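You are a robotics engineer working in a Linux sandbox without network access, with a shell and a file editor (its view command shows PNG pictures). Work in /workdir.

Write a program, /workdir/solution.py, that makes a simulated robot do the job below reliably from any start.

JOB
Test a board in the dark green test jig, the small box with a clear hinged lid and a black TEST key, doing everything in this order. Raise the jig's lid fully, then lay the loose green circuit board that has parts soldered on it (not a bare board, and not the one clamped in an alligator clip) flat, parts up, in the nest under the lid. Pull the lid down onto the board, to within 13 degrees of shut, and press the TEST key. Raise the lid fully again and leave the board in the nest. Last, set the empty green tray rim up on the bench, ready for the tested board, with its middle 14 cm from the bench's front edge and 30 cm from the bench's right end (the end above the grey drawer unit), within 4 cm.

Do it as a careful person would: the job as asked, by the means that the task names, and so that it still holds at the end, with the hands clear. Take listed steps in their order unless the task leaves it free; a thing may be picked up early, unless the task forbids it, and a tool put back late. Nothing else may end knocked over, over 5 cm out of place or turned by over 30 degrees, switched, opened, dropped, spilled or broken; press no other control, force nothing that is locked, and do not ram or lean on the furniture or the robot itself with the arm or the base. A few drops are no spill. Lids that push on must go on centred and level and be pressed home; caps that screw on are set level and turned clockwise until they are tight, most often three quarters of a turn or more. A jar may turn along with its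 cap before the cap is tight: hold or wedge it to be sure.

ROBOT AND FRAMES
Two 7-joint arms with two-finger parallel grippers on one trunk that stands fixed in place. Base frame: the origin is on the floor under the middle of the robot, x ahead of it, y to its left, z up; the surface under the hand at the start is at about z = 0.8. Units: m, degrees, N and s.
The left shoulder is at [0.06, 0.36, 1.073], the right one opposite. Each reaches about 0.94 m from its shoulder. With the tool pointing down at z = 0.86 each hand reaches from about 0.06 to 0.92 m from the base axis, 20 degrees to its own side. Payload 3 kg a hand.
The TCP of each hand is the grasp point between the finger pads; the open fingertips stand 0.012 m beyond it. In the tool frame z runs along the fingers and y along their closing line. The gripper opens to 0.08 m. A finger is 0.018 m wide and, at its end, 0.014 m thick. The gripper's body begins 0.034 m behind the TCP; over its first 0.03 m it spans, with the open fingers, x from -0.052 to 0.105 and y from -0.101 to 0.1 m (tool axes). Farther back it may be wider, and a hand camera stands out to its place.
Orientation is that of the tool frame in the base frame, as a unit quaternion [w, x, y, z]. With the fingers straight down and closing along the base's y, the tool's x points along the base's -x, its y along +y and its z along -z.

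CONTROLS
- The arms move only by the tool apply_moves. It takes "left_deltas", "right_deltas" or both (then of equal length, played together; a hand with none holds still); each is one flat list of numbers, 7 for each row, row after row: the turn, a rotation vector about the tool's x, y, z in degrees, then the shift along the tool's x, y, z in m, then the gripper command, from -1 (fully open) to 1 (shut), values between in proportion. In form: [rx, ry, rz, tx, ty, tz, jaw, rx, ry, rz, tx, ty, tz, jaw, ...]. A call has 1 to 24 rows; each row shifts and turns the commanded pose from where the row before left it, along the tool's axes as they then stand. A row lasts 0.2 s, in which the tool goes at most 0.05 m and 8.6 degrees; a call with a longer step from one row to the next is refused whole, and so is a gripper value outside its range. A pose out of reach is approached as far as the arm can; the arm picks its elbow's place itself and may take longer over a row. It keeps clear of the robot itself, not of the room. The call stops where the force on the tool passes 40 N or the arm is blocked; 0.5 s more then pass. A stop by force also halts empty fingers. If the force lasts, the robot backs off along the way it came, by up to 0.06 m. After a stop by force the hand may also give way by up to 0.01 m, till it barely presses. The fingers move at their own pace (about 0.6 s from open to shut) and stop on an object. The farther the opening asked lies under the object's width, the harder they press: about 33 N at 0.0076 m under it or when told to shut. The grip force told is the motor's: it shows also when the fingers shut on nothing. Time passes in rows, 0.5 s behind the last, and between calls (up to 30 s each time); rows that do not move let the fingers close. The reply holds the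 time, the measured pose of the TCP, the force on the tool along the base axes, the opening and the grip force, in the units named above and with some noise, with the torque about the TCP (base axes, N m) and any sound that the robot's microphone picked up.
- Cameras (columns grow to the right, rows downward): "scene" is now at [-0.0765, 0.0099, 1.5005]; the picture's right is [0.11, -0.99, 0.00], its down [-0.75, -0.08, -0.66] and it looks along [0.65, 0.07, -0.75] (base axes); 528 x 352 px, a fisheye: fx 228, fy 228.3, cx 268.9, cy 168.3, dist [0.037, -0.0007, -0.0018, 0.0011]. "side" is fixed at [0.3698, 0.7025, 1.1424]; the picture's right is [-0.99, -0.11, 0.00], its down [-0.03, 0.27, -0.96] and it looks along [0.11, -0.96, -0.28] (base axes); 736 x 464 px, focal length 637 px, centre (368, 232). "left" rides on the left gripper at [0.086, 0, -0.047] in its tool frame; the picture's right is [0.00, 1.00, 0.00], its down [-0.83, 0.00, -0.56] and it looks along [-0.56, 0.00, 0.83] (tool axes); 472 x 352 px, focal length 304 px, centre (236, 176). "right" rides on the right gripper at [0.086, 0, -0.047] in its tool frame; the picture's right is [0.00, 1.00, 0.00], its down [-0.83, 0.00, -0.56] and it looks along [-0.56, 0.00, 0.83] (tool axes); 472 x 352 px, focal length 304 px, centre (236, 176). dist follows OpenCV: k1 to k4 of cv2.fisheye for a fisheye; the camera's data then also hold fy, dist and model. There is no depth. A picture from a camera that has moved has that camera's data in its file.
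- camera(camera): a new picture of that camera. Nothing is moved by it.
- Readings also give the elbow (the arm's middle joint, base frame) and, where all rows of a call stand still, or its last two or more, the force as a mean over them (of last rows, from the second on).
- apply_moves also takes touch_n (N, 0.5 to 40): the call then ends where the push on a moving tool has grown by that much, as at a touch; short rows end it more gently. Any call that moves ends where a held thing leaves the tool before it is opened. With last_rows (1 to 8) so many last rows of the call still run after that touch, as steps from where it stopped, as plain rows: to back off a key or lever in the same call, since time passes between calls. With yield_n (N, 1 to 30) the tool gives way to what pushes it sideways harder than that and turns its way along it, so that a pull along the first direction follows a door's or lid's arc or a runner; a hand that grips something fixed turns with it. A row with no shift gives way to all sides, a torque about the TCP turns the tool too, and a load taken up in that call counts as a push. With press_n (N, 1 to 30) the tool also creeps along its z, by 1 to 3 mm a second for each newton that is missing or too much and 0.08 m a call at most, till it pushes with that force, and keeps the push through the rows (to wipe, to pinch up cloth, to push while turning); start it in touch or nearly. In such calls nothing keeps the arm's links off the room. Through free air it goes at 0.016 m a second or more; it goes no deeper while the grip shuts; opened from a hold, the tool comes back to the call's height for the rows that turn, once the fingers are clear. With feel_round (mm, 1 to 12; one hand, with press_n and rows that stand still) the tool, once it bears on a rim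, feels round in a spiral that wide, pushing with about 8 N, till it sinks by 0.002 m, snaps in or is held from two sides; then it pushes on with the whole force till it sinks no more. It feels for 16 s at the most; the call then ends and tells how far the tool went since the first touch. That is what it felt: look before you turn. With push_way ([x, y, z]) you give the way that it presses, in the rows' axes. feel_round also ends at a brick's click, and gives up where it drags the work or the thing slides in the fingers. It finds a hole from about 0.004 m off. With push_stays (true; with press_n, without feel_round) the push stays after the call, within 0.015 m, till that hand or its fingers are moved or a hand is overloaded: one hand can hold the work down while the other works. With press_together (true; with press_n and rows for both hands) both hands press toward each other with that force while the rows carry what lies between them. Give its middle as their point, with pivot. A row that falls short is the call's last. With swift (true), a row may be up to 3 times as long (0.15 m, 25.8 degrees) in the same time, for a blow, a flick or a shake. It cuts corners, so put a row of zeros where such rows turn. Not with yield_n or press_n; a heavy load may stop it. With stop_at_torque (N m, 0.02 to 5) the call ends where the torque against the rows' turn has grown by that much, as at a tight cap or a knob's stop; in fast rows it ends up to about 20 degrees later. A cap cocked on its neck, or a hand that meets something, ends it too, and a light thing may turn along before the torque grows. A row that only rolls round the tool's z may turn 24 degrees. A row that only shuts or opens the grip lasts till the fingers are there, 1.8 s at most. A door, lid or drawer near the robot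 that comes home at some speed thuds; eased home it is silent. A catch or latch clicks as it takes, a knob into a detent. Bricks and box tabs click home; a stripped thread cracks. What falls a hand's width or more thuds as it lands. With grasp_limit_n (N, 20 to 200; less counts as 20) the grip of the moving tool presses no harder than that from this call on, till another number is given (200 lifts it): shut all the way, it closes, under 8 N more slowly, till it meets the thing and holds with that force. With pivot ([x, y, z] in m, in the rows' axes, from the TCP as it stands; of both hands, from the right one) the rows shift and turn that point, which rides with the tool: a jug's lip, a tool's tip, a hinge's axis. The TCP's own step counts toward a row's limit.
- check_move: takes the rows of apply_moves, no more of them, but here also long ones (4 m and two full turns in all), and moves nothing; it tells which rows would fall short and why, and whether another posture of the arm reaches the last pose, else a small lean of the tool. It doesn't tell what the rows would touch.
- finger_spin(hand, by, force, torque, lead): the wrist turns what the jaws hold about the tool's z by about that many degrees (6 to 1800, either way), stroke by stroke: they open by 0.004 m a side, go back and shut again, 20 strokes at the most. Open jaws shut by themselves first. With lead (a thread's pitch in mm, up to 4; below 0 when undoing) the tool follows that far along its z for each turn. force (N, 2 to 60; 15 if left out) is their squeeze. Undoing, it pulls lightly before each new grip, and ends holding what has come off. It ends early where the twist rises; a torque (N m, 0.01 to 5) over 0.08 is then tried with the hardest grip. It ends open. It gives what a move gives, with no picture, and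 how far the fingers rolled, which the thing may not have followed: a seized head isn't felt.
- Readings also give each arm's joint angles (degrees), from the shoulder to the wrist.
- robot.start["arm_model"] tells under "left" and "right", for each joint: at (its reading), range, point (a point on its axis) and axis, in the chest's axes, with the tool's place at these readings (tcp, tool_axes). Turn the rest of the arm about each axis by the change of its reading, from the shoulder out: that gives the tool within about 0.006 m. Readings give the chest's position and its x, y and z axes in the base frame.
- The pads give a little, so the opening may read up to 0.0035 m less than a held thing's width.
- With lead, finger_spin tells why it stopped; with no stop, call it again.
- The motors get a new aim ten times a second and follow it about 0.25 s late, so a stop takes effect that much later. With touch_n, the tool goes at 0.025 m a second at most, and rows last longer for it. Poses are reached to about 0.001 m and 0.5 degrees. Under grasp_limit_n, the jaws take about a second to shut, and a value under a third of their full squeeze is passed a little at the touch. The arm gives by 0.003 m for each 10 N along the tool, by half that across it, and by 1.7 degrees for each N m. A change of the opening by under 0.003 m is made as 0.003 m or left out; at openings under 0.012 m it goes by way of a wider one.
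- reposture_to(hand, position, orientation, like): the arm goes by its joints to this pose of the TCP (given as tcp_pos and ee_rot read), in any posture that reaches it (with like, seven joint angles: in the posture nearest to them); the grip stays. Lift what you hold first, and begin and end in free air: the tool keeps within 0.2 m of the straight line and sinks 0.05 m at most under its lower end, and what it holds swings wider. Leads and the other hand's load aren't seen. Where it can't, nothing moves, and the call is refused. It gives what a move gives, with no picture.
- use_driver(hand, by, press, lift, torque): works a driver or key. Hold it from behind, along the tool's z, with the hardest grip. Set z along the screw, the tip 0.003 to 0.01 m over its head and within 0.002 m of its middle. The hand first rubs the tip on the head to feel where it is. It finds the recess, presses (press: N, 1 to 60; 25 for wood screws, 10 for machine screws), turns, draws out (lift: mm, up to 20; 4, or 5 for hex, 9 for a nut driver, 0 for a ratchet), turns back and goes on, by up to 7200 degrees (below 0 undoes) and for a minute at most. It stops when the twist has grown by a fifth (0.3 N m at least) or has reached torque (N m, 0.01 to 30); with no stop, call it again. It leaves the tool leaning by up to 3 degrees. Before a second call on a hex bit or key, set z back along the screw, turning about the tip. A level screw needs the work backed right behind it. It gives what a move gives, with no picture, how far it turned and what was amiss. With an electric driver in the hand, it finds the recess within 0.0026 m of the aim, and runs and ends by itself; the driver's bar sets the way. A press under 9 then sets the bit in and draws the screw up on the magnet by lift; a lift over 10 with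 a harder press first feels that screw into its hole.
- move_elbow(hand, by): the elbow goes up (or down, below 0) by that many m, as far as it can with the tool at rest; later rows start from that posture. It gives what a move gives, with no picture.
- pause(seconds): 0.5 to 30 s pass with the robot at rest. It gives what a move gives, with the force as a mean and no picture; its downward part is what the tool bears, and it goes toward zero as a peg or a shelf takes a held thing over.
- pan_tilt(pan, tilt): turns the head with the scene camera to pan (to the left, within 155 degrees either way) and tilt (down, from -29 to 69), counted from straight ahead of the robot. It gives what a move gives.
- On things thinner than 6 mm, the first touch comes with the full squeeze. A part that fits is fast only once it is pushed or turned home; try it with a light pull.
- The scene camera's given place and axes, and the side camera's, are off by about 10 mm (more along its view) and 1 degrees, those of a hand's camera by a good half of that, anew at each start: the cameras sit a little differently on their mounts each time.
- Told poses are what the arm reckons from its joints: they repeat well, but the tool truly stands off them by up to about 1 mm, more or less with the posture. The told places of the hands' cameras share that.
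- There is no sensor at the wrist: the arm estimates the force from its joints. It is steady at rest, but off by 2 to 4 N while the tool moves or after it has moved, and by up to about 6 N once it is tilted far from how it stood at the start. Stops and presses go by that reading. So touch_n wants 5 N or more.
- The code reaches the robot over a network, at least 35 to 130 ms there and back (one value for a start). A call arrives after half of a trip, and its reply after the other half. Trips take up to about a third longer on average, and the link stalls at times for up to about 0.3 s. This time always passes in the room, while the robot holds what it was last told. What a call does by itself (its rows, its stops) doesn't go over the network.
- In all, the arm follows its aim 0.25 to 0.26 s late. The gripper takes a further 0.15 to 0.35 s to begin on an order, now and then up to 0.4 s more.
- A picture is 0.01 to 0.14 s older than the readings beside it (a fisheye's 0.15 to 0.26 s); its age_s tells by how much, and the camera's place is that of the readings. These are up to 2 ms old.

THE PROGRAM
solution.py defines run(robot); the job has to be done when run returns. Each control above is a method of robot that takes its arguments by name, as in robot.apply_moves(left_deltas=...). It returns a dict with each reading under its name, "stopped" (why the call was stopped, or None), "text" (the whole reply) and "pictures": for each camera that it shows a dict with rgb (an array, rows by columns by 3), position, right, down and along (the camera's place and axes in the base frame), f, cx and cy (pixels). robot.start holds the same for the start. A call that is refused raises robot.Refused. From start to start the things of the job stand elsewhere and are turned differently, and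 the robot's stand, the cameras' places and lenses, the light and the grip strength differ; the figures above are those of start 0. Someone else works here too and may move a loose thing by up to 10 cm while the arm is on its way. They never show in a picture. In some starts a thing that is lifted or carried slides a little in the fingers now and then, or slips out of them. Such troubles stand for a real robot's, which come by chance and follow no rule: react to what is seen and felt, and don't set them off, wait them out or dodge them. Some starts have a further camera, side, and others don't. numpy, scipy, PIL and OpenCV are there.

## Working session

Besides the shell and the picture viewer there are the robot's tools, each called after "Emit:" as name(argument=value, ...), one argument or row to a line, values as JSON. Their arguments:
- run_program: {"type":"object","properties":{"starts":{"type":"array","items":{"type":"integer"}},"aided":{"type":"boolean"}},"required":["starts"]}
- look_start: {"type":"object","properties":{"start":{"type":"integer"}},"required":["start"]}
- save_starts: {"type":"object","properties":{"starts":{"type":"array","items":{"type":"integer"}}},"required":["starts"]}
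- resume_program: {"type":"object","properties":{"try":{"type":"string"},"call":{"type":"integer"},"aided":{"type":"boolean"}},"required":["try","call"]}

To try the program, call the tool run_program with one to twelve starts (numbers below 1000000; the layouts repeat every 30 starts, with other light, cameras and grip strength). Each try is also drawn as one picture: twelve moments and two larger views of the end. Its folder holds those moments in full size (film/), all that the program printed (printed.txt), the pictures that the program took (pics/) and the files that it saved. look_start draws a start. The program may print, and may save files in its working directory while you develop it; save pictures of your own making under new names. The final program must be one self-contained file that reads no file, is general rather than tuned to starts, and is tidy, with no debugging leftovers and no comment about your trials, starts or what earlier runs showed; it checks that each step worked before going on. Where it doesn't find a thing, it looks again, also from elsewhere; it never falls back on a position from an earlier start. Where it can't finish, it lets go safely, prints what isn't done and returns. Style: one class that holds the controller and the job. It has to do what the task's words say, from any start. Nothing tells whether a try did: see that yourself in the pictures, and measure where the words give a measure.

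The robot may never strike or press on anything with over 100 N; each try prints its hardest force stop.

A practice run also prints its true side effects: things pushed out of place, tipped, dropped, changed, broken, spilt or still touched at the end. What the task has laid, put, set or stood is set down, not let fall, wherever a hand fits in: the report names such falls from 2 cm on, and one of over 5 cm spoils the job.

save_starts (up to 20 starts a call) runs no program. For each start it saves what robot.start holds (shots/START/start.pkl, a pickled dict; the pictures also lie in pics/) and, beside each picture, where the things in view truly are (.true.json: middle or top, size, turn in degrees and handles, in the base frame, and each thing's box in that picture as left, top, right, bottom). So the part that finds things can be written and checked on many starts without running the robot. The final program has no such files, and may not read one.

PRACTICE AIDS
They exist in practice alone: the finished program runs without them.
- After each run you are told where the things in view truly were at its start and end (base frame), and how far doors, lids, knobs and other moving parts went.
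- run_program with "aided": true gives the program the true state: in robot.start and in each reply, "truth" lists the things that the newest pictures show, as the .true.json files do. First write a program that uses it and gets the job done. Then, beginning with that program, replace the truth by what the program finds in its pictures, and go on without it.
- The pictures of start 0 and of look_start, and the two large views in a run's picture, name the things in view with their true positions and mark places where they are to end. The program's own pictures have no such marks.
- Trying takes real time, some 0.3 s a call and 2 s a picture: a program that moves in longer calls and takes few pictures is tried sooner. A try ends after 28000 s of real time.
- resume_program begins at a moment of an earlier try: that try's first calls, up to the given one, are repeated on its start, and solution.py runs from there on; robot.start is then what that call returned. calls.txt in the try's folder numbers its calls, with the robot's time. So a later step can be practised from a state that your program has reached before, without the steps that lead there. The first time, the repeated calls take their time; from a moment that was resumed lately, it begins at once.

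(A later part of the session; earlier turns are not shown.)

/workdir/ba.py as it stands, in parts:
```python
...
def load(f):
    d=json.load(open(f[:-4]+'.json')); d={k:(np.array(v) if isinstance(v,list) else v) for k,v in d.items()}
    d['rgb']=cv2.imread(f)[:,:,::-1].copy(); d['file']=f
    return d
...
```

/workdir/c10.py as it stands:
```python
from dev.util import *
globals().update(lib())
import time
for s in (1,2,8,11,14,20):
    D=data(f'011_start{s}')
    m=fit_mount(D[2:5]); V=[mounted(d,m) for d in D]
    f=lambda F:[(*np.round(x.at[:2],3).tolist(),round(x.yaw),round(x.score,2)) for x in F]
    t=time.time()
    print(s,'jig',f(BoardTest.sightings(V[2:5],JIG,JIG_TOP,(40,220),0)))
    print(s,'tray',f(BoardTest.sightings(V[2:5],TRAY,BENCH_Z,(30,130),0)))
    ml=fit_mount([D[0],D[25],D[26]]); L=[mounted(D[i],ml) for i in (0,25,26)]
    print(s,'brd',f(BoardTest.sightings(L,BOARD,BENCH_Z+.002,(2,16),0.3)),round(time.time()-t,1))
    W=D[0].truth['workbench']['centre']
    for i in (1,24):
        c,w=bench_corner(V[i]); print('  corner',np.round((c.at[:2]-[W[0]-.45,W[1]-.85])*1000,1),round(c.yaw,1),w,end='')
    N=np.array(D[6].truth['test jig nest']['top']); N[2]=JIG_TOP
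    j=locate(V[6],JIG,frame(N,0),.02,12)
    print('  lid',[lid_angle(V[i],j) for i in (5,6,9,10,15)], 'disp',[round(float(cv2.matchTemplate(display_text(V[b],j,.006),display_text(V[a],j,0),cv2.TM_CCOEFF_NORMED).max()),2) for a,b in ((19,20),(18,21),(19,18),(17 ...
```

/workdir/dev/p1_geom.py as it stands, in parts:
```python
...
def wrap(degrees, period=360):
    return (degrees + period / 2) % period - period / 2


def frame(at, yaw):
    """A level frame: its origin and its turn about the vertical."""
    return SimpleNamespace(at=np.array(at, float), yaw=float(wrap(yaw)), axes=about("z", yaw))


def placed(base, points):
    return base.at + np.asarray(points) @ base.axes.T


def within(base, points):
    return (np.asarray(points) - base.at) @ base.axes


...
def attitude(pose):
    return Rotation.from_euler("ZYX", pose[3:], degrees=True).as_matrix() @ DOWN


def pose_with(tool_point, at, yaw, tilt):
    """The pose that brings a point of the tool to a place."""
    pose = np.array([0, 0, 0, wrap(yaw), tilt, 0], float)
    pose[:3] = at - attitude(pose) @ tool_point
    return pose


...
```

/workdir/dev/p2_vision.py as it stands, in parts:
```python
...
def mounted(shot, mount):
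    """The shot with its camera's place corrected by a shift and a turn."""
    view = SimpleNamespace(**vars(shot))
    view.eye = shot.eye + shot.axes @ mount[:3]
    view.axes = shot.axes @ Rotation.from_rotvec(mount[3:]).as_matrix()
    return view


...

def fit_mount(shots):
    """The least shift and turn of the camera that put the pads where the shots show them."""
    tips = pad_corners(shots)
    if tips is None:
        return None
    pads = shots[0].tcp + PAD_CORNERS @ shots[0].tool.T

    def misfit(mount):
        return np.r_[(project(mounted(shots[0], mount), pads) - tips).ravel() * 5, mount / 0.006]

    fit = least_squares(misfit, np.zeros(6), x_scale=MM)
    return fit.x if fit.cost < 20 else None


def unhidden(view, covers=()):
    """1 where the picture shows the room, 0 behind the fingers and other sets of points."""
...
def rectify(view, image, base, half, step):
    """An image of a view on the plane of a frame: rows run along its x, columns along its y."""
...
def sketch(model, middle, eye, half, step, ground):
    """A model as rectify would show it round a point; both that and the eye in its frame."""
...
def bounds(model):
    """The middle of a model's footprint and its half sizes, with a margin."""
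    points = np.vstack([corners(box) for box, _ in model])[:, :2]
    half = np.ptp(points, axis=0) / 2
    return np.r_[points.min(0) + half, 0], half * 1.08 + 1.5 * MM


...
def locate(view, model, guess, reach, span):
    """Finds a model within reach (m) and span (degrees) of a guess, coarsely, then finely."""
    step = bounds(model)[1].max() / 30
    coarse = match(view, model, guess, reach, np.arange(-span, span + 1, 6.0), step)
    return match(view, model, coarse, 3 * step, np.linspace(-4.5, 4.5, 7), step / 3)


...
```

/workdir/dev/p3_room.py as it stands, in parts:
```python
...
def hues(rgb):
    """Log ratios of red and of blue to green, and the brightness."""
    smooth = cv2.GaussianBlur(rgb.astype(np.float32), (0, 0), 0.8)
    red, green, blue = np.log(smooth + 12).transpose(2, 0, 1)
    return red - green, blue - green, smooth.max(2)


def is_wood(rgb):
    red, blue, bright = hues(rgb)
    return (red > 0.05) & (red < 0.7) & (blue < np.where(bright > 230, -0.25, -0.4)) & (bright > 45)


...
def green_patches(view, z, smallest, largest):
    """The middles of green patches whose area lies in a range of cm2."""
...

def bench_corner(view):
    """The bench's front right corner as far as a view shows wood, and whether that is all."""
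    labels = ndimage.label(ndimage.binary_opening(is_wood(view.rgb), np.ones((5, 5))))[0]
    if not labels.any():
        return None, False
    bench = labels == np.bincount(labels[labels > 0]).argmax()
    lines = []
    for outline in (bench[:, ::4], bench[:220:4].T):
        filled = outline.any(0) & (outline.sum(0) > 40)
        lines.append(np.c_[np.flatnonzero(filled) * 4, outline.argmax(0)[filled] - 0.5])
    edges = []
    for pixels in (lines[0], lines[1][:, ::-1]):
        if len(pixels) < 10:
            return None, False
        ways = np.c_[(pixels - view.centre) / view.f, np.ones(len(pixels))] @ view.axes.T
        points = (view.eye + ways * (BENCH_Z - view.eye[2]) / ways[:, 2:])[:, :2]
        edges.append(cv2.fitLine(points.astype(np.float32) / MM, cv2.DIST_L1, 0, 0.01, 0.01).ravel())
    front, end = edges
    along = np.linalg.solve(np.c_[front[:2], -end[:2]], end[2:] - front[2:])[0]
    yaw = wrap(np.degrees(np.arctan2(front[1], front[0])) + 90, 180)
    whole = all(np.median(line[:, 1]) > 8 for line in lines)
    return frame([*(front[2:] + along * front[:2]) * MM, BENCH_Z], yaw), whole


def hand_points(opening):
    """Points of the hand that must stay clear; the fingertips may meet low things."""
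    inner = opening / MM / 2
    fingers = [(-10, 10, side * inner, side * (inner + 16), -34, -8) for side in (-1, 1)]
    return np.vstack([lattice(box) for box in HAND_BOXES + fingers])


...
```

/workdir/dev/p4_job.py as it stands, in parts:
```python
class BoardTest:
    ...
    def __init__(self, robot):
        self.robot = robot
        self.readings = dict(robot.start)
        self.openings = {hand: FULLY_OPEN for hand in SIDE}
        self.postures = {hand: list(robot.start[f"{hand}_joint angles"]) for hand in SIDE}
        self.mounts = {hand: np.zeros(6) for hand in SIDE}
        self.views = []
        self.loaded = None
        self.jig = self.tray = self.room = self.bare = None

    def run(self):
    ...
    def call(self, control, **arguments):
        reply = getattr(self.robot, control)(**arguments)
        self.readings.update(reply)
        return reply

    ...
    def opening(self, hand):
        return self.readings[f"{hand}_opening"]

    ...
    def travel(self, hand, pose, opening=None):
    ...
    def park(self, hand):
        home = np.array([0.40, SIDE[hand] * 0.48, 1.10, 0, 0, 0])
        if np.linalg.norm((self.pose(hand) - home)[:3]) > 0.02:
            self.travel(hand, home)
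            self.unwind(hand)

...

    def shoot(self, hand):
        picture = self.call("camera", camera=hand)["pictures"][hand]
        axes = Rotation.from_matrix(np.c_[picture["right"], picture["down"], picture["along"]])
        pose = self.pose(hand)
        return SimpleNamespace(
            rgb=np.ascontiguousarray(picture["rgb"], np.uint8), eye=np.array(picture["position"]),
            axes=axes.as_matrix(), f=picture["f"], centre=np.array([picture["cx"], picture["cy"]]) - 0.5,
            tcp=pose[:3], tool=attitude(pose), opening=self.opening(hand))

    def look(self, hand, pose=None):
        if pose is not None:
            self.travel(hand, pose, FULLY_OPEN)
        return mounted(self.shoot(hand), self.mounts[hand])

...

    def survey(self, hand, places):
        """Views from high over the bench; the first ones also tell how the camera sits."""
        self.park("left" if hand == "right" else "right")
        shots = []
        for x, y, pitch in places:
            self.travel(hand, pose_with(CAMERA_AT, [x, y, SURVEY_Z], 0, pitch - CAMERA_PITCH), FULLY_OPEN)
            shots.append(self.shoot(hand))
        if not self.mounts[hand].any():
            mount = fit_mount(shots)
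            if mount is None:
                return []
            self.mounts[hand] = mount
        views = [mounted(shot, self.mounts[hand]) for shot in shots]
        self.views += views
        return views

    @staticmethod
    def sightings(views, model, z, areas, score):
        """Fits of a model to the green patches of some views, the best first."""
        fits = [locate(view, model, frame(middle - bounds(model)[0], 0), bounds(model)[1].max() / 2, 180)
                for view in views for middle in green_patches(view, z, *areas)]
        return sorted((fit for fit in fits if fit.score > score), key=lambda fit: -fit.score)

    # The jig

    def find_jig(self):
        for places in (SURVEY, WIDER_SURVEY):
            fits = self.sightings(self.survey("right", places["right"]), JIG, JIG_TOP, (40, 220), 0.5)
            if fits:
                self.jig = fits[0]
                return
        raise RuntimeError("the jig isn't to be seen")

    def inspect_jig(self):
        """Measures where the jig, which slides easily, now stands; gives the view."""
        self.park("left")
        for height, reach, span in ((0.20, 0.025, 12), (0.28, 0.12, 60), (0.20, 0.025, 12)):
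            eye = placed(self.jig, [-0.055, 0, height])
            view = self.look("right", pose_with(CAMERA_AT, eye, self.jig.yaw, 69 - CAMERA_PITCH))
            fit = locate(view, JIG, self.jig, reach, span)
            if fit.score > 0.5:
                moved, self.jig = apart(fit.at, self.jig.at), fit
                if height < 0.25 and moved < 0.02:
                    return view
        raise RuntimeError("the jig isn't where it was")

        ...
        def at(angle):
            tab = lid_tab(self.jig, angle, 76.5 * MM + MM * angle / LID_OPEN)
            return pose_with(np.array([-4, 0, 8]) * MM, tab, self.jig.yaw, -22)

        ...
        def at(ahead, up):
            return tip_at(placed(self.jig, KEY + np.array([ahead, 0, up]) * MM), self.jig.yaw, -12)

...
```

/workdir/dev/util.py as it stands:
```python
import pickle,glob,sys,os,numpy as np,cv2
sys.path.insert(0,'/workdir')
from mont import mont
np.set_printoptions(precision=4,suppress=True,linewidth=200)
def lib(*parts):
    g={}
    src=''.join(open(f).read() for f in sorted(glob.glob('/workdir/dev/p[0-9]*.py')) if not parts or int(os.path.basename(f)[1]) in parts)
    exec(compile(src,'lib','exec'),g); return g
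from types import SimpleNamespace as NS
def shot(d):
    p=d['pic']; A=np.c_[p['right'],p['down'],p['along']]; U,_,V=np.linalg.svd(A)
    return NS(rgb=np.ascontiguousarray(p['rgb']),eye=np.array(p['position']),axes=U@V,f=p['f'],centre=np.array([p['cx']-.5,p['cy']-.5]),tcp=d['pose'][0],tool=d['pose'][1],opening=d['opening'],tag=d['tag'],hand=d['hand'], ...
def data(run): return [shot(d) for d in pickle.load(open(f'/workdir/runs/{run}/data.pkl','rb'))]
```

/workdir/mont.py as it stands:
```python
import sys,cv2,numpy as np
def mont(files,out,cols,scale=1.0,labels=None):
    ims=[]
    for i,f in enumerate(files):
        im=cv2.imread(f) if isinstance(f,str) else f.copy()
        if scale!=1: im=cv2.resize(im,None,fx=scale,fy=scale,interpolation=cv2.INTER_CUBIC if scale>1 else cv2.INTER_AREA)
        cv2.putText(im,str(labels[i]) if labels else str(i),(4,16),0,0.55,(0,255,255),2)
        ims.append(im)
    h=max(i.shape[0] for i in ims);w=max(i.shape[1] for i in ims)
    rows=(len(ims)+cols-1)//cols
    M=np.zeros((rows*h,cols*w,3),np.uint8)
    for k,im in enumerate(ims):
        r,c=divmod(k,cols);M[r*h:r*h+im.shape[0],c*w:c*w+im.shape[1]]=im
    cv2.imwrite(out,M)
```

```bash
cd /workdir; cat > c11.py <<'E'
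from dev.util import *
g=lib(); globals().update(g)
for s in (1,2):
    D=data(f'011_start{s}')
    for i,d in enumerate(D):
        print(i,d.hand,d.tag,np.round(d.tcp,3),np.round((d.eye-d.tcp-d.tool@CAMERA_AT)*1000,1))
E
python c11.py; ls runs/011_start1 runs/011_start1/pics | head -30; python - <<'E'
import pickle
s=pickle.load(open('/workdir/shots/1/start.pkl','rb'))
print(s.keys())
import numpy as np
from scipy.spatial.transform import Rotation as R
for st in range(6):
  s=pickle.load(open(f'/workdir/shots/{st}/start.pkl','rb'))
  for h in ('left','right'):
    p=s['pictures'][h]; q=s[h+'_ee_rot']; T=R.from_quat([*q[1:],q[0]]).as_matrix()
    print(st,h,np.round((np.array(p['position'])-s[h+'_tcp_pos'])@T*1000,1), p.get('age_s'))
E
```

```text
0 left survey [0.432 0.36  1.073] [0.3 0.1 0.5]
1 right survey [ 0.362 -0.36   1.064] [-1.1  0.3 -0.5]
2 right survey [ 0.522 -0.28   1.074] [-0.5  0.5 -1.6]
3 right survey [ 0.431 -0.079  1.073] [-0.7  0.4 -0.7]
4 right survey [ 0.566 -0.1    1.067] [-1.3 -0.  -1. ]
5 right dance [ 0.67  -0.109  0.961] [-1.1  0.4 -1.5]
6 right dance [ 0.72 -0.11  0.96] [-0.8  0.2 -0.9]
7 right dance [ 0.678 -0.131  0.978] [-1.1  1.1 -0.4]
8 right dance [ 0.678 -0.089  0.978] [-1.4  0.2 -0.7]
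9 right dance [ 0.612 -0.11   0.977] [-1.4  0.3 -1.1]
10 right jigshut [ 0.676 -0.11   0.935] [-0.5  0.6 -1. ]
11 right hover [ 0.639 -0.11   0.891] [-1.5  1.  -0.8]
12 right after [ 0.733 -0.11   0.963] [-1.1  0.2 -0.5]
13 right jigopen [ 0.677 -0.11   0.936] [-0.9  0.7 -1. ]
14 right jigopen [ 0.711 -0.11   0.893] [-1.   0.1 -0.8]
15 right jigopen [ 0.658 -0.11   0.986] [-1.   0.3 -0.7]
16 right hover [ 0.731 -0.11   0.962] [-1.1  0.3 -0.2]
17 right after [ 0.639 -0.111  0.894] [-1.3  0.2 -0.5]
18 right jigshut [ 0.636 -0.11   0.934] [-1.2  0.3 -1.2]
19 right key [ 0.608 -0.145  0.834] [-0.7  0.1 -1.2]
20 right key [ 0.62  -0.145  0.83 ] [-1.1 -0.1 -0.8]
21 right jigpressed [ 0.636 -0.11   0.934] [-0.9  0.4 -1.5]
22 right hover [ 0.64  -0.11   0.891] [-1.   0.4 -1. ]
23 right after [ 0.733 -0.11   0.963] [-1.1  0.2 -0.8]
24 right corner [ 0.433 -0.37   1.047] [-0.8  0.  -1.1]
25 left survey [0.472 0.138 1.073] [0.1 1.4 0.2]
26 left survey [0.587 0.25  1.068] [-0.1  0.9  0.3]
27 left dance [0.712 0.199 1.05 ] [ 0.5  2.7 -1.1]
28 left dance [0.706 0.207 1.052] [-0.1  0.8  1.1]
29 left dance [0.705 0.089 1.031] [-0.1  1.2  0.3]
30 left dance [0.71  0.091 1.027] [ 0.2  1.4 -0.2]
31 left dance [0.708 0.08  1.023] [0.5 1.2 0.5]
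32 left dance [0.724 0.123 0.978] [0.2 0.6 0.4]
0 left survey [0.432 0.36  1.073] [0.2 1.3 1. ]
1 right survey [ 0.361 -0.36   1.064] [-0.5 -0.1 -1.3]
2 right survey [ 0.522 -0.279  1.073] [-1.   0.1 -1.5]
3 right survey [ 0.433 -0.081  1.073] [-1.1 -0.4 -1.6]
4 right survey [ 0.565 -0.1    1.068] [-1.2  0.  -0.9]
5 right dance [ 0.62 -0.06  0.96] [-1.2 -0.  -1.1]
6 right dance [ 0.67  -0.061  0.96 ] [-1.3 -0.  -1.4]
7 right dance [ 0.628 -0.081  0.978] [-1.3 -0.5 -0.2]
8 right dance [ 0.628 -0.039  0.978] [-1.3 -0.7 -1.1]
9 right dance [ 0.562 -0.06   0.978] [-1.2  0.1 -1.2]
10 right jigshut [ 0.627 -0.06   0.936] [-1.2 -0.8 -1.1]
11 right hover [ 0.59  -0.061  0.891] [-1.6  0.2 -0.9]
12 right after [ 0.682 -0.06   0.963] [-1.4 -0.3 -0.9]
13 right jigopen [ 0.627 -0.06   0.936] [-1.4 -0.1 -0.8]
14 right jigopen [ 0.662 -0.06   0.894] [-1.2 -0.2 -1.7]
15 right jigopen [ 0.608 -0.061  0.987] [-1.   0.3 -1.4]
16 right hover [ 0.682 -0.059  0.963] [-1.1 -0.1 -1.8]
17 right after [ 0.589 -0.06   0.894] [-1.4  0.  -0.8]
18 right jigshut [ 0.587 -0.061  0.933] [-1.1 -0.  -0.9]
19 right key [ 0.558 -0.096  0.835] [-0.9  0.1 -0.9]
20 right key [ 0.57  -0.095  0.83 ] [-1.3 -0.1 -1.2]
21 right jigpressed [ 0.586 -0.06   0.934] [-1.1  0.1 -0.8]
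22 right hover [ 0.59  -0.06   0.891] [-1.6  0.2 -0.9]
23 right after [ 0.684 -0.06   0.963] [-1.5  0.3 -0.6]
24 right corner [ 0.383 -0.32   1.047] [-0.7 -0.5 -1.3]
25 left survey [0.471 0.14  1.074] [ 0.1  0.5 -0.1]
26 left survey [0.586 0.25  1.067] [-0.2  0.6  0.2]
27 left dance [0.663 0.251 1.05 ] [-0.3  0.8  0.4]
28 left dance [0.565 0.34  1.077] [-0.   0.5  0.8]
29 left dance [0.487 0.25  1.058] [-0.3  0.6  1.1]
30 left dance [0.605 0.2   1.043] [-0.6  1.3  0.5]
31 left dance [0.64  0.056 1.028] [-0.6  0.8  0.6]
32 left dance [0.641 0.247 0.946] [-0.1  1.7  0.4]
runs/011_start1:
calls.txt
data.pkl
film
film.png
log.txt
pics
printed.txt
solution.py

runs/011_start1/pics:
000_left.json
000_left.png
000_right.json
000_right.png
000_scene.json
000_scene.png
000_side.json
000_side.png
002_left.json
002_left.png
004_right.json
004_right.png
007_right.json
007_right.png
009_right.json
009_right.png
011_right.json
011_right.png
013_right.json
dict_keys(['stopped', 'text', 'clock', 'left_tcp_pos', 'left_ee_rot', 'left_ft_force', 'left_torque', 'left_opening', 'left_finger_force', 'left_joint angles', 'left_elbow', 'right_tcp_pos', 'right_ee_rot', 'right_ft_force', 'right_torque', 'right_opening', 'right_finger_force', 'right_joint angles', 'right_elbow', 'chest position', 'chest axes', 'head pan, tilt', 'pictures', 'arm_model'])
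0 left [ 85.2   0.4 -47.7] 0.038
0 right [ 86.5   1.  -46.1] 0.052
1 left [ 86.    0.7 -47.2] 0.037
1 right [ 86.5   0.1 -46.2] 0.032
2 left [ 86.4   0.6 -47.5] 0.033
2 right [ 87.1   0.1 -46.2] 0.048
3 left [ 86.4   0.6 -47.6] 0.038
3 right [ 86.9   0.2 -46.2] 0.046
4 left [ 86.3   0.3 -47.7] 0.044
4 right [ 86.7  -0.6 -46.2] 0.039
5 left [ 86.4   0.5 -47.6] 0.02
5 right [ 87.2  -0.2 -46.1] 0.046
```

```bash
cd /workdir; cat > c11.py <<'E'
from dev.util import *
g=lib(); globals().update(g)
s=pickle.load(open('/workdir/shots/1/start.pkl','rb'))
print(s['right_ee_rot'],s['right_tcp_pos'],{k:v for k,v in s['pictures']['right'].items() if k!='rgb'})
CA=Rotation.from_euler('xyz',[-34.25,0,90],degrees=True).as_matrix()
res={0:[],1:[],2:[]}
for s in (1,2,8,11,14,20):
  for mode in (0,1,2):
    D=data(f'011_start{s}')
    for d in D:
        if mode>=1: d.eye=d.tcp+d.tool@CAMERA_AT
        if mode==2: d.axes=d.tool@CA
    m=fit_mount(D[1:10]); 
    out=[]
    for i in (5,6,10,13,14,18,21):
        v=mounted(D[i],m); N=np.array(D[i].truth['test jig nest']['top']); N[2]=JIG_TOP
        j=locate(v,JIG,frame(N,0),.01,6)
        out.append((j.at-N)[:2]*1000)
    out=np.array(out); res[mode].append(out)
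    print(s,mode,np.round(out.ravel(),1))
for m in res:
    r=np.array(res[m]); print(m,'mean',r.mean((0,1)),'sd',r.std((0,1)),'within',(r-r.mean(1,keepdims=True)).std((0,1)))
E
python c11.py
```

```text
[0.0, 0.0, 1.0, 0.0] [0.6194, -0.3152, 1.1597] {'position': array([ 0.5329, -0.3151,  1.2059]), 'right': array([-0.0013,  1.    ,  0.001 ]), 'down': array([0.8267, 0.0005, 0.5627]), 'along': array([ 0.5627,  0.0016, -0.8267]), 'f': 304.5, 'cx': 236.0, 'cy': 176.0, 'age_s': 0.032}
1 0 [-0.3 -0.1  0.2 -0.  -0.2 -0.2 -0.2  0.  -0.3 -0.1 -0.3 -0.5 -0.5 -0.2]
1 1 [ 0.2 -0.2 -0.1  0.  -0.6 -0.6 -0.1 -0.4 -0.2  0.1  0.3 -0.5  0.1 -0.2]
1 2 [-0.2 -0.2 -0.3  0.  -0.8 -0.3  0.1 -0.4 -0.3 -0.   0.1 -0.7 -0.1 -0.3]
2 0 [-2.5  1.  -2.2  1.3 -2.2  0.9 -2.4  0.9 -2.2  0.1 -2.4  1.  -2.1  1.3]
2 1 [-1.4  0.8 -1.4  1.2 -1.2  1.5 -1.2  0.7 -0.8  0.2 -1.5  0.9 -1.2  1.1]
2 2 [-1.2  0.8 -1.2  0.9 -1.2  1.4 -1.1  0.7 -0.7  0.  -1.6  0.7 -1.4  1. ]
8 0 [-1.   0.  -0.6  0.6 -1.2  0.1 -0.8  0.1 -0.4  0.4 -1.   0.4 -1.2  0.3]
8 1 [-0.1  0.3 -0.8 -0.2 -0.6 -0.1 -0.4 -0.  -0.1 -0.  -0.1 -0.5  0.   0.2]
8 2 [-0.5  0.3 -0.6 -0.1 -0.4  0.2 -0.1  0.4 -0.2  0.1 -0.2 -0.2 -0.   0.3]
11 0 [-0.9  0.3 -0.5  0.4 -1.   0.2 -0.3  0.6 -0.1  0.2 -0.9 -0.  -0.4  0.8]
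11 1 [-0.7  0.3 -0.4  0.6 -1.1  0.4 -0.5  0.7 -0.   0.1 -0.4  0.4 -0.2  0.7]
11 2 [-0.4  0.4 -0.3  0.7 -0.9  0.5  0.3  0.9  0.1 -0.   0.   0.5  0.   0.7]
14 0 [-1.6  0.7 -0.6  0.3 -1.6  0.4 -1.2  0.5 -0.6  0.2 -1.5  0.3 -1.6  1. ]
14 1 [ 0.8  0.7 -0.3  0.3 -1.   0.1 -0.4  0.7  0.4  0.5 -0.   0.6 -0.2  0.9]
14 2 [-0.1 -0.3 -0.6  0.2 -0.9 -0.4 -0.2  0.3  0.3  0.4  0.2  0.  -0.5  0.4]
20 0 [-0.8 -0.3 -0.5 -0.2 -0.5 -0.1 -0.4  0.2  0.1  0.2 -0.9  0.1 -0.2 -0.4]
20 1 [-0.4 -0.1 -0.7 -0.7 -0.4 -0.6  0.1 -0.1  0.4 -0.1 -0.5 -0.7  0.6 -0.9]
20 2 [-0.2  0.1 -0.7 -0.8 -0.5 -0.4  0.   0.   0.4 -0.1  0.4 -1.1  0.6 -0.8]
0 mean [-0.9515  0.3034] sd [0.7365 0.4403] within [0.2936 0.2512]
1 mean [-0.3835  0.1918] sd [0.5477 0.562 ] within [0.3687 0.2767]
2 mean [-0.3464  0.1439] sd [0.5146 0.5313] within [0.3329 0.3193]
```

```bash
cd /workdir; python - <<'E'
import re
p='dev/p4_job.py'; s=open(p).read()
old=s[s.index("    def shoot(self, hand):"):s.index("    def look(self, hand, pose=None):")]
new='''    def shoot(self, hand, reply=None):
        """A hand camera's picture; the first few with open fingers also tell how the camera sits."""
        picture = (reply or self.call("camera", camera=hand))["pictures"][hand]
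        axes = Rotation.from_matrix(np.c_[picture["right"], picture["down"], picture["along"]])
        pose = self.pose(hand)
        shot = SimpleNamespace(
            rgb=np.ascontiguousarray(picture["rgb"], np.uint8), tcp=pose[:3], tool=attitude(pose),
            eye=pose[:3] + attitude(pose) @ CAMERA_AT, axes=axes.as_matrix(), f=picture["f"],
            centre=np.array([picture["cx"], picture["cy"]]) - 0.5, opening=self.opening(hand))
        if shot.opening > FULLY_OPEN - MM and len(self.shots[hand]) < 9:
            self.shots[hand].append(shot)
            if len(self.shots[hand]) > 3:
                self.mounts[hand] = fit_mount(self.shots[hand], self.mounts[hand])
        return shot

'''
s=s.replace(old,new)
old=s[s.index("    def survey(self, hand, places):"):s.index("    @staticmethod")]
new='''    def survey(self, hand, places):
        self.park("left" if hand == "right" else "right")
        shots = []
        for x, y, pitch in places:
            self.travel(hand, pose_with(CAMERA_AT, [x, y, SURVEY_Z], 0, pitch - CAMERA_PITCH), FULLY_OPEN)
            shots.append(self.shoot(hand))
        views = [mounted(shot, self.mounts[hand]) for shot in shots]
        self.views += views
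        return views

'''
s=s.replace(old,new)
s=s.replace('''        self.views = []
''','''        self.shots = {hand: [] for hand in SIDE}
        self.views = []
''')
s=s.replace('''        self.jig = self.tray = self.room = self.bare = None
''','''        self.jig = self.room = self.bare = None
        for hand in SIDE:
            self.shoot(hand, robot.start)
''')
open(p,'w').write(s)
p='dev/p2_vision.py'; s=open(p).read()
s=s.replace('def fit_mount(shots):','def fit_mount(shots, otherwise):').replace('''    if tips is None:
        return None
    pads''','''    if tips is None:
        return otherwise
    pads''').replace("return fit.x if fit.cost < 20 else None","return fit.x if fit.cost < 20 else otherwise")
open(p,'w').write(s)
p='dev/util.py'; s=open(p).read()
s=s.replace("eye=np.array(p['position'])","eye=d['pose'][0]+d['pose'][1]@np.array([.086,0,-.047])")
open(p,'w').write(s)
E
sed -i 's/fit_mount(D\[2:5\])/fit_mount(D[1:5],None)/; s/fit_mount(\[D\[0\],D\[25\],D\[26\]\])/fit_mount([D[0],D[25],D[26]],None)/' c10.py; time python c10.py
```

```text
1 jig [(0.497, -0.065, -22, 0.51), (0.507, -0.049, -53, 0.38), (0.49, -0.05, -50, 0.34)]
1 tray [(0.486, -0.051, 126, 0.88), (0.484, -0.05, 127, 0.84), (0.484, -0.05, -53, 0.84), (0.683, -0.12, 0, 0.44)]
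1 brd [(0.691, 0.2, 0, 0.75), (0.691, 0.202, 0, 0.72), (0.69, 0.201, 0, 0.7), (0.706, 0.427, 2, 0.32), (0.732, 0.411, 2, 0.32)] 5.8
  corner [-2.9  0.1] 0.3 True  corner [ 0.2 -0.4] 0.5 True  lid [27.0, -1.0, 0.0, -4.0, 96.0] disp [0.37, 0.72, 0.91, 0.62, 0.97]
2 jig [(0.644, -0.058, 1, 0.67), (0.643, -0.058, 3, 0.62), (0.459, -0.011, 178, 0.34), (0.449, -0.009, 180, 0.31)]
2 tray [(0.467, 0.019, 178, 0.83), (0.467, 0.02, 178, 0.78), (0.628, -0.075, -180, 0.42), (0.628, -0.079, 180, 0.32)]
2 brd [(0.639, 0.252, 0, 0.7), (0.639, 0.252, 0, 0.66), (0.649, 0.486, 7, 0.4), (0.837, 0.106, -178, 0.32)] 5.8
  corner [-3.3  1.1] 0.6 True  corner [-1.9  2.9] 0.7 True  lid [-3.0, 5.0, -1.0, -3.0, 95.0] disp [0.32, 0.61, 0.92, 0.55, 0.99]
8 jig [(0.522, -0.09, -73, 0.35), (0.509, -0.024, 23, 0.34), (0.497, -0.066, -158, 0.33)]
8 tray [(0.51, -0.041, -157, 0.82), (0.511, -0.041, 22, 0.81), (0.512, -0.041, -158, 0.77), (0.68, -0.187, 0, 0.18)]
8 brd [(0.691, 0.148, -1, 0.71), (0.693, 0.148, -1, 0.66), (0.538, -0.006, -69, 0.58), (0.707, 0.366, 3, 0.35), (0.627, 0.346, 178, 0.34), (0.733, 0.348, -1, 0.34)] 5.2
  corner [ -4.5 141.7] 0.5 True  corner [-0.3  1.2] 0.9 True  lid [-4.0, 4.0, 0.0, -3.0, 96.0] disp [0.44, 0.71, 0.92, 0.63, 0.99]
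11 jig [(0.595, -0.109, 0, 0.74), (0.595, -0.109, 0, 0.72), (0.423, -0.009, -18, 0.33)]
11 tray [(0.416, -0.014, 154, 0.82), (0.44, -0.016, -88, 0.45), (0.581, -0.126, 4, 0.41), (0.577, -0.086, -180, 0.35)]
11 brd [(0.59, 0.2, 0, 0.73), (0.59, 0.2, 0, 0.71), (0.59, 0.2, 0, 0.69), (0.608, 0.443, 10, 0.5), (0.592, 0.426, 8, 0.46), (0.531, 0.398, 179, 0.34), (0.616, 0.408, 1, 0.34), (0.527, 0.398, -179, 0.31)] 4.6
  corner [0.9 2.3] 0.9 True  corner [-0.5  2.3] 0.6 True  lid [-3.0, 3.0, -1.0, -4.0, 96.0] disp [0.36, 0.7, 0.91, 0.61, 0.97]
14 jig [(0.646, -0.109, 0, 0.83), (0.645, -0.109, 0, 0.71), (0.44, -0.039, 100, 0.57), (0.435, -0.022, 100, 0.5), (0.425, -0.063, -168, 0.32)]
14 tray [(0.437, -0.038, -169, 0.87), (0.438, -0.038, -168, 0.84), (0.435, -0.038, -167, 0.81), (0.631, -0.119, 1, 0.37), (0.629, -0.086, -179, 0.32)]
14 brd [(0.639, 0.199, 0, 0.71), (0.638, 0.2, -1, 0.68), (0.637, 0.2, -1, 0.67), (0.649, 0.425, 5, 0.39), (0.579, 0.398, 180, 0.33), (0.58, 0.397, 179, 0.32), (0.578, 0.397, 178, 0.31)] 6.8
  corner [-1.7  1. ] 0.6 True  corner [-0.9  1.8] 0.4 True  lid [-4.0, 5.0, -1.0, -4.0, 92.0] disp [0.43, 0.71, 0.92, 0.65, 0.98]
20 jig [(0.645, -0.112, 0, 0.8), (0.646, -0.111, 0, 0.73), (0.48, -0.015, 4, 0.37), (0.453, -0.051, -173, 0.32)]
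20 tray [(0.468, -0.024, -174, 0.8), (0.469, -0.023, -174, 0.78), (0.631, -0.119, 0, 0.35), (0.629, -0.088, 2, 0.31)]
20 brd [(0.639, 0.199, 0, 0.72), (0.638, 0.198, 0, 0.71), (0.639, 0.198, 0, 0.7), (0.495, 0.009, 95, 0.42), (0.648, 0.424, 3, 0.37), (0.666, 0.439, 0, 0.35), (0.677, 0.406, -1, 0.35), (0.58, 0.397, 178, 0.34)] 6.3
  corner [ -4.  178.1] 0.8 True  corner [-2.2  0.2] 0.3 True  lid [-3.0, 5.0, 0.0, -3.0, 98.0] disp [0.43, 0.73, 0.9, 0.63, 0.97]
real	0m37.735s
user	0m37.877s
sys	0m2.162s
```

```bash
cd /workdir; cat > c11.py <<'E'
from dev.util import *
globals().update(lib())
ims=[]
for s in (1,8):
    D=data(f'011_start{s}')
    m=fit_mount(D[1:5],None); V=[mounted(d,m) for d in D]
    for i in (1,2,3,4):
        v=V[i]; ims.append(v.rgb.copy())
    for i in (1,2,3,4):
        v=V[i]
        red, blue, _ = hues(v.rgb)
        g=((red < -0.15) & (blue < -0.08) & (unhidden(v) > 0))
        im=np.dstack([is_wood(v.rgb)*255,g*255,g*0]).astype(np.uint8); ims.append(im)
        print(s,i,[np.round(p[:2],3) for p in green_patches(v,JIG_TOP,40,220)],[np.round(p[:2],3) for p in green_patches(v,JIG_TOP,10,40)])
rows=[np.hstack(ims[i:i+4]) for i in range(0,len(ims),4)]
cv2.imwrite('v/a.png',cv2.resize(np.vstack(rows)[...,::-1],None,fx=.8,fy=.8))
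E
python c11.py
```

```text
1 1 [] [array([ 0.478, -0.115])]
1 2 [array([ 0.485, -0.086])] [array([ 0.672, -0.113])]
1 3 [array([ 0.472, -0.052])] []
1 4 [array([ 0.486, -0.053])] []
8 1 [] []
8 2 [array([ 0.506, -0.069])] [array([ 0.658, -0.141])]
8 3 [array([ 0.497, -0.044])] [array([ 0.674, -0.197])]
8 4 [array([ 0.509, -0.045])] [array([ 0.68 , -0.178])]
```

View /workdir/v/a.png

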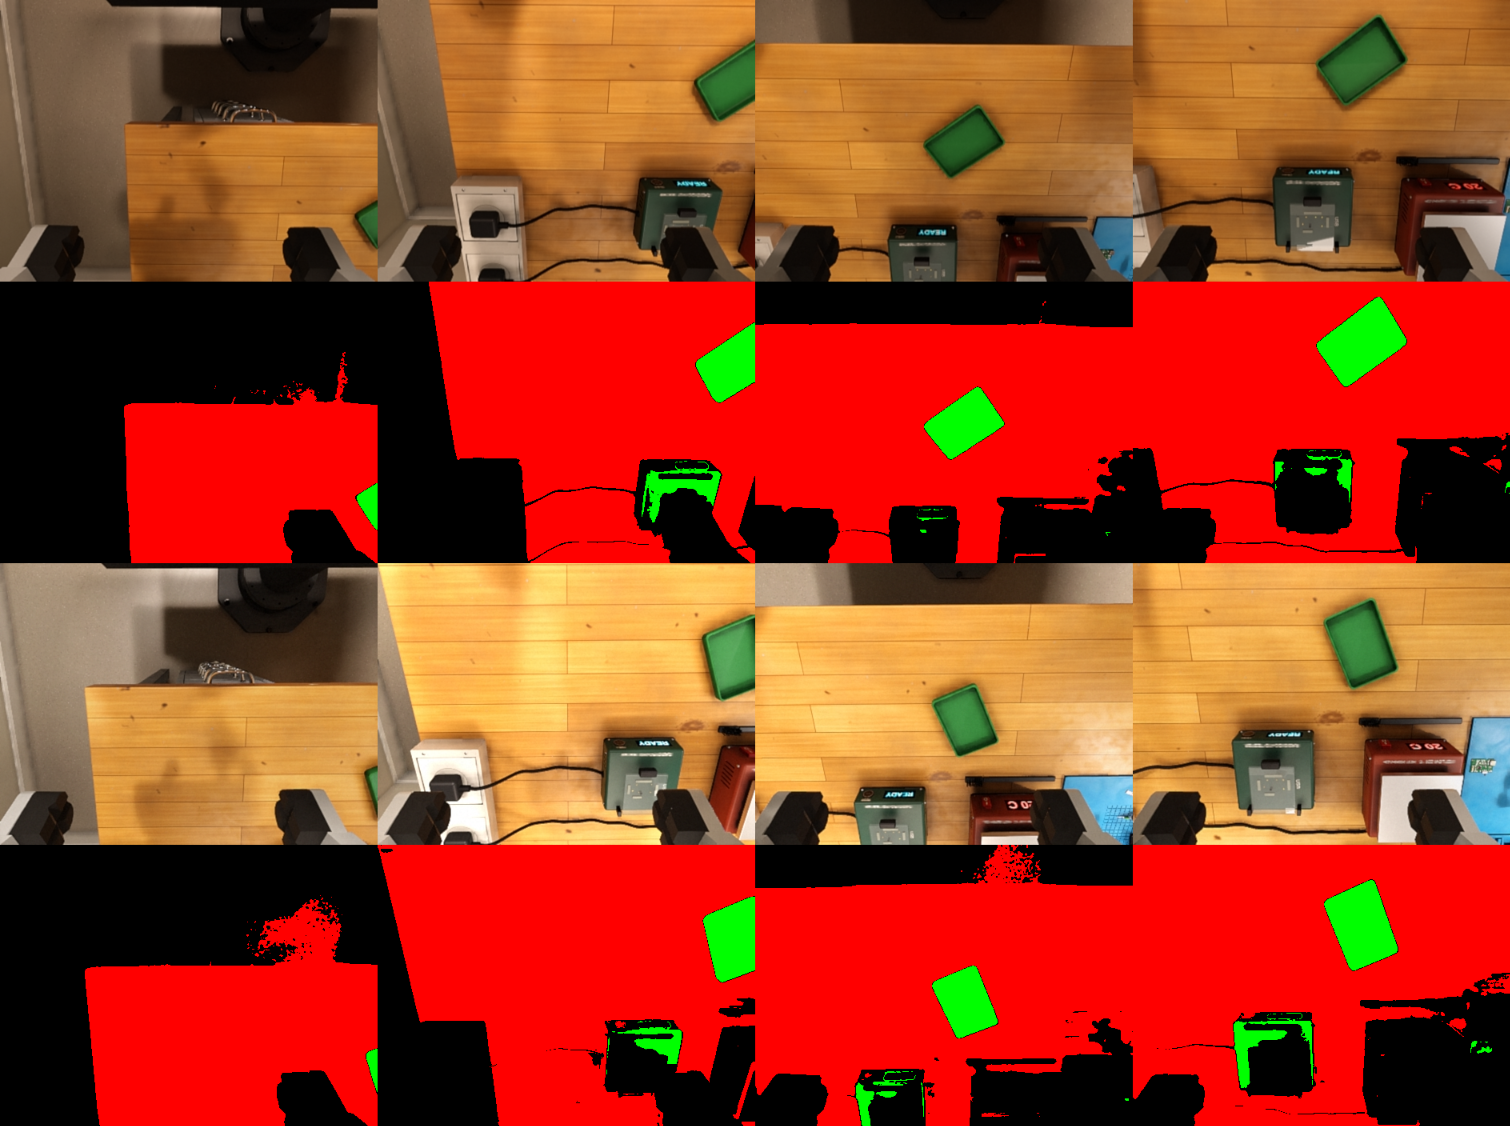

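```bash
cd /workdir; python - <<'E'
p='dev/p3_room.py'; s=open(p).read()
old=s[s.index("def bench_corner(view):"):s.index("def hand_points")]
new='''def on_level(view, pixels, z):
    """Where the lines of sight through some pixels meet a level plane."""
    ways = np.c_[(pixels - view.centre) / view.f, np.ones(len(pixels))] @ view.axes.T
    return view.eye + ways * (z - view.eye[2]) / ways[:, 2:]


def bench_corner(view):
    """The bench's front right corner as far as a view shows wood, and whether that is all."""
    wood, blue = is_wood(view.rgb), hues(view.rgb)[1]
    if wood.mean() < 0.1:
        return None, False
    wood = ndimage.binary_opening(wood & (blue < 0.55 * np.median(blue[wood])), np.ones((5, 5)))
    labels = ndimage.label(wood)[0]
    bench = labels == np.bincount(labels[labels > 0], minlength=2)[1:].argmax() + 1
    columns = np.flatnonzero(bench.sum(0) > 40)
    if len(columns) < 40:
        return None, False
    tops = bench.argmax(0)[columns]
    rows = np.flatnonzero(bench.sum(1) > 40)
    rows = rows[rows > np.median(tops) + 10][:100]
    if len(rows) < 20:
        return None, False
    lefts = bench.argmax(1)[rows]
    front, end = (cv2.fitLine(on_level(view, pixels, BENCH_Z)[:, :2] / MM, cv2.DIST_L1, 0, 0.01, 0.01).ravel()
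                  for pixels in (np.c_[columns, tops - 0.5], np.c_[lefts - 0.5, rows]))
    along = np.linalg.solve(np.c_[front[:2], -end[:2]], end[2:] - front[2:])[0]
    yaw = wrap(np.degrees(np.arctan2(front[1], front[0])) + 90, 180)
    whole = min(np.median(tops), np.median(lefts)) > 8 and abs(front[:2] @ end[:2]) < 0.1
    return frame([*(front[2:] + along * front[:2]) * MM, BENCH_Z], yaw), whole


'''
s=s.replace(old,new); open(p,'w').write(s)
p='dev/p4_job.py'; s=open(p).read()
old=s[s.index("    def find_jig(self):"):s.index("    def inspect_jig")]
new='''    def find_jig(self):
        for places in (SURVEY, WIDER_SURVEY):
            fits = [locate(view, JIG, frame(on_level(view, view.centre[None], JIG_TOP)[0], 0), 0.2, 180)
                    for view in self.survey("right", places["right"])]
            self.jig = max(fits, key=lambda fit: fit.score)
            if self.jig.score > 0.6:
                return
        raise RuntimeError("the jig isn't to be seen")

'''
s=s.replace(old,new); open(p,'w').write(s)
E
cat > c11.py <<'E'
from dev.util import *
globals().update(lib())
import time
for s in (1,2,8,11,14,20):
    D=data(f'011_start{s}')
    m=fit_mount(D[1:5],None); V=[mounted(d,m) for d in D]
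    f=lambda F:[(*np.round(x.at[:2],3).tolist(),round(x.yaw),round(x.score,2)) for x in F]
    t=time.time()
    print(s,D[6].truth['test jig nest']['top'],f([locate(view, JIG, frame(on_level(view, view.centre[None], JIG_TOP)[0], 0), 0.2, 180) for view in V[1:5]]),round(time.time()-t,1))
    W=D[0].truth['workbench']['centre']
    for i in (1,24):
        c,w=bench_corner(V[i]); print('  corner',np.round((c.at[:2]-[W[0]-.45,W[1]-.85])*1000,1),round(c.yaw,1),w,end='')
    print()
E
python c11.py
```

```text
1 [0.696, -0.11, 0.841] [(0.252, -0.512, 89, 0.1), (0.637, -0.482, 72, 0.16), (0.652, -0.111, -179, 0.41), (0.507, -0.049, -54, 0.38)] 4.3
  corner [-1.7  0.7] 0.5 True  corner [ 0.2 -0.3] 0.5 True
2 [0.646, -0.06, 0.841] [(0.266, -0.54, -8, 0.05), (0.621, -0.057, 98, 0.4), (0.643, -0.057, 0, 0.56), (0.644, -0.058, 3, 0.63)] 3.8
  corner [-3.3  1.4] 0.6 True  corner [-1.9  2.6] 0.7 True
8 [0.696, -0.16, 0.841] [(0.27, -0.52, -10, 0.09), (0.507, -0.087, -158, 0.33), (0.497, -0.066, -158, 0.33), (0.677, -0.16, -177, 0.44)] 4.4
  corner [-3.3  1.5] 0.5 True  corner [0.5 1.1] 1.2 True
11 [0.596, -0.11, 0.841] [(0.25, -0.514, 86, 0.07), (0.595, -0.109, 0, 0.72), (0.595, -0.108, 0, 0.63), (0.577, -0.107, 171, 0.44)] 4.2
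  corner [1.  2.3] 0.9 True  corner [-0.5  2.3] 0.6 True
14 [0.646, -0.11, 0.841] [(0.251, -0.515, 85, 0.06), (0.646, -0.109, -1, 0.84), (0.645, -0.109, 0, 0.58), (0.434, -0.023, 100, 0.51)] 5.8
  corner [-1.7  1.2] 0.6 True  corner [-0.9  1.9] 0.4 True
20 [0.646, -0.11, 0.841] [(0.259, -0.525, 78, 0.08), (0.646, -0.112, 0, 0.8), (0.645, -0.111, 0, 0.62), (0.467, -0.049, -167, 0.32)] 6.1
  corner [-1.5  0.5] 0.8 True  corner [-3.5  0.1] -0.1 True
```

```bash
cd /workdir; cat > c11.py <<'E'
from dev.util import *
globals().update(lib())
rows=[]
for s in (1,8,14,20):
    D=data(f'011_start{s}')
    m=fit_mount(D[1:5],None); V=[mounted(d,m) for d in D]
    row=[]
    for i in (4,6,15):
        v=V[i]; N=np.array(D[i].truth['test jig nest']['top']); N[2]=JIG_TOP
        j=locate(v,JIG,frame(N,0),.01,6); print(s,i,np.round(j.score,2),np.round((j.at-N)*1000,1),round(j.yaw,1))
        mid,half=bounds(JIG); step=.0005; half=np.rint(half/step)*step
        base=frame(placed(j,mid),j.yaw)
        im=rectify(v,v.rgb,base,half,step); dr=sketch(JIG,mid,within(base,v.eye)+mid,half,step,(220,160,70))
        row+= [im,dr]
    rows.append(np.hstack(row))
cv2.imwrite('v/a.png',np.vstack(rows)[...,::-1])
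E
python c11.py
```

```text
1 4 0.62 [ 1.4 -0.2  0. ] -0.2
1 6 0.78 [-0.1 -0.2  0. ] -0.1
1 15 0.77 [0.6 0.  0. ] 0.4
8 4 0.65 [-0.5  0.1  0. ] -0.2
8 6 0.74 [-0.9 -0.2  0. ] -0.2
8 15 0.74 [-0.2 -0.1  0. ] 0.2
14 4 0.71 [-0.6  0.9  0. ] 0.0
14 6 0.76 [-0.3  0.3  0. ] -0.1
14 15 0.76 [0.1 1.1 0. ] 0.1
20 4 0.72 [-0.5 -0.8  0. ] 0.1
20 6 0.75 [-0.7 -0.8  0. ] -0.1
20 15 0.76 [ 0.2 -0.2  0. ] 0.4
```

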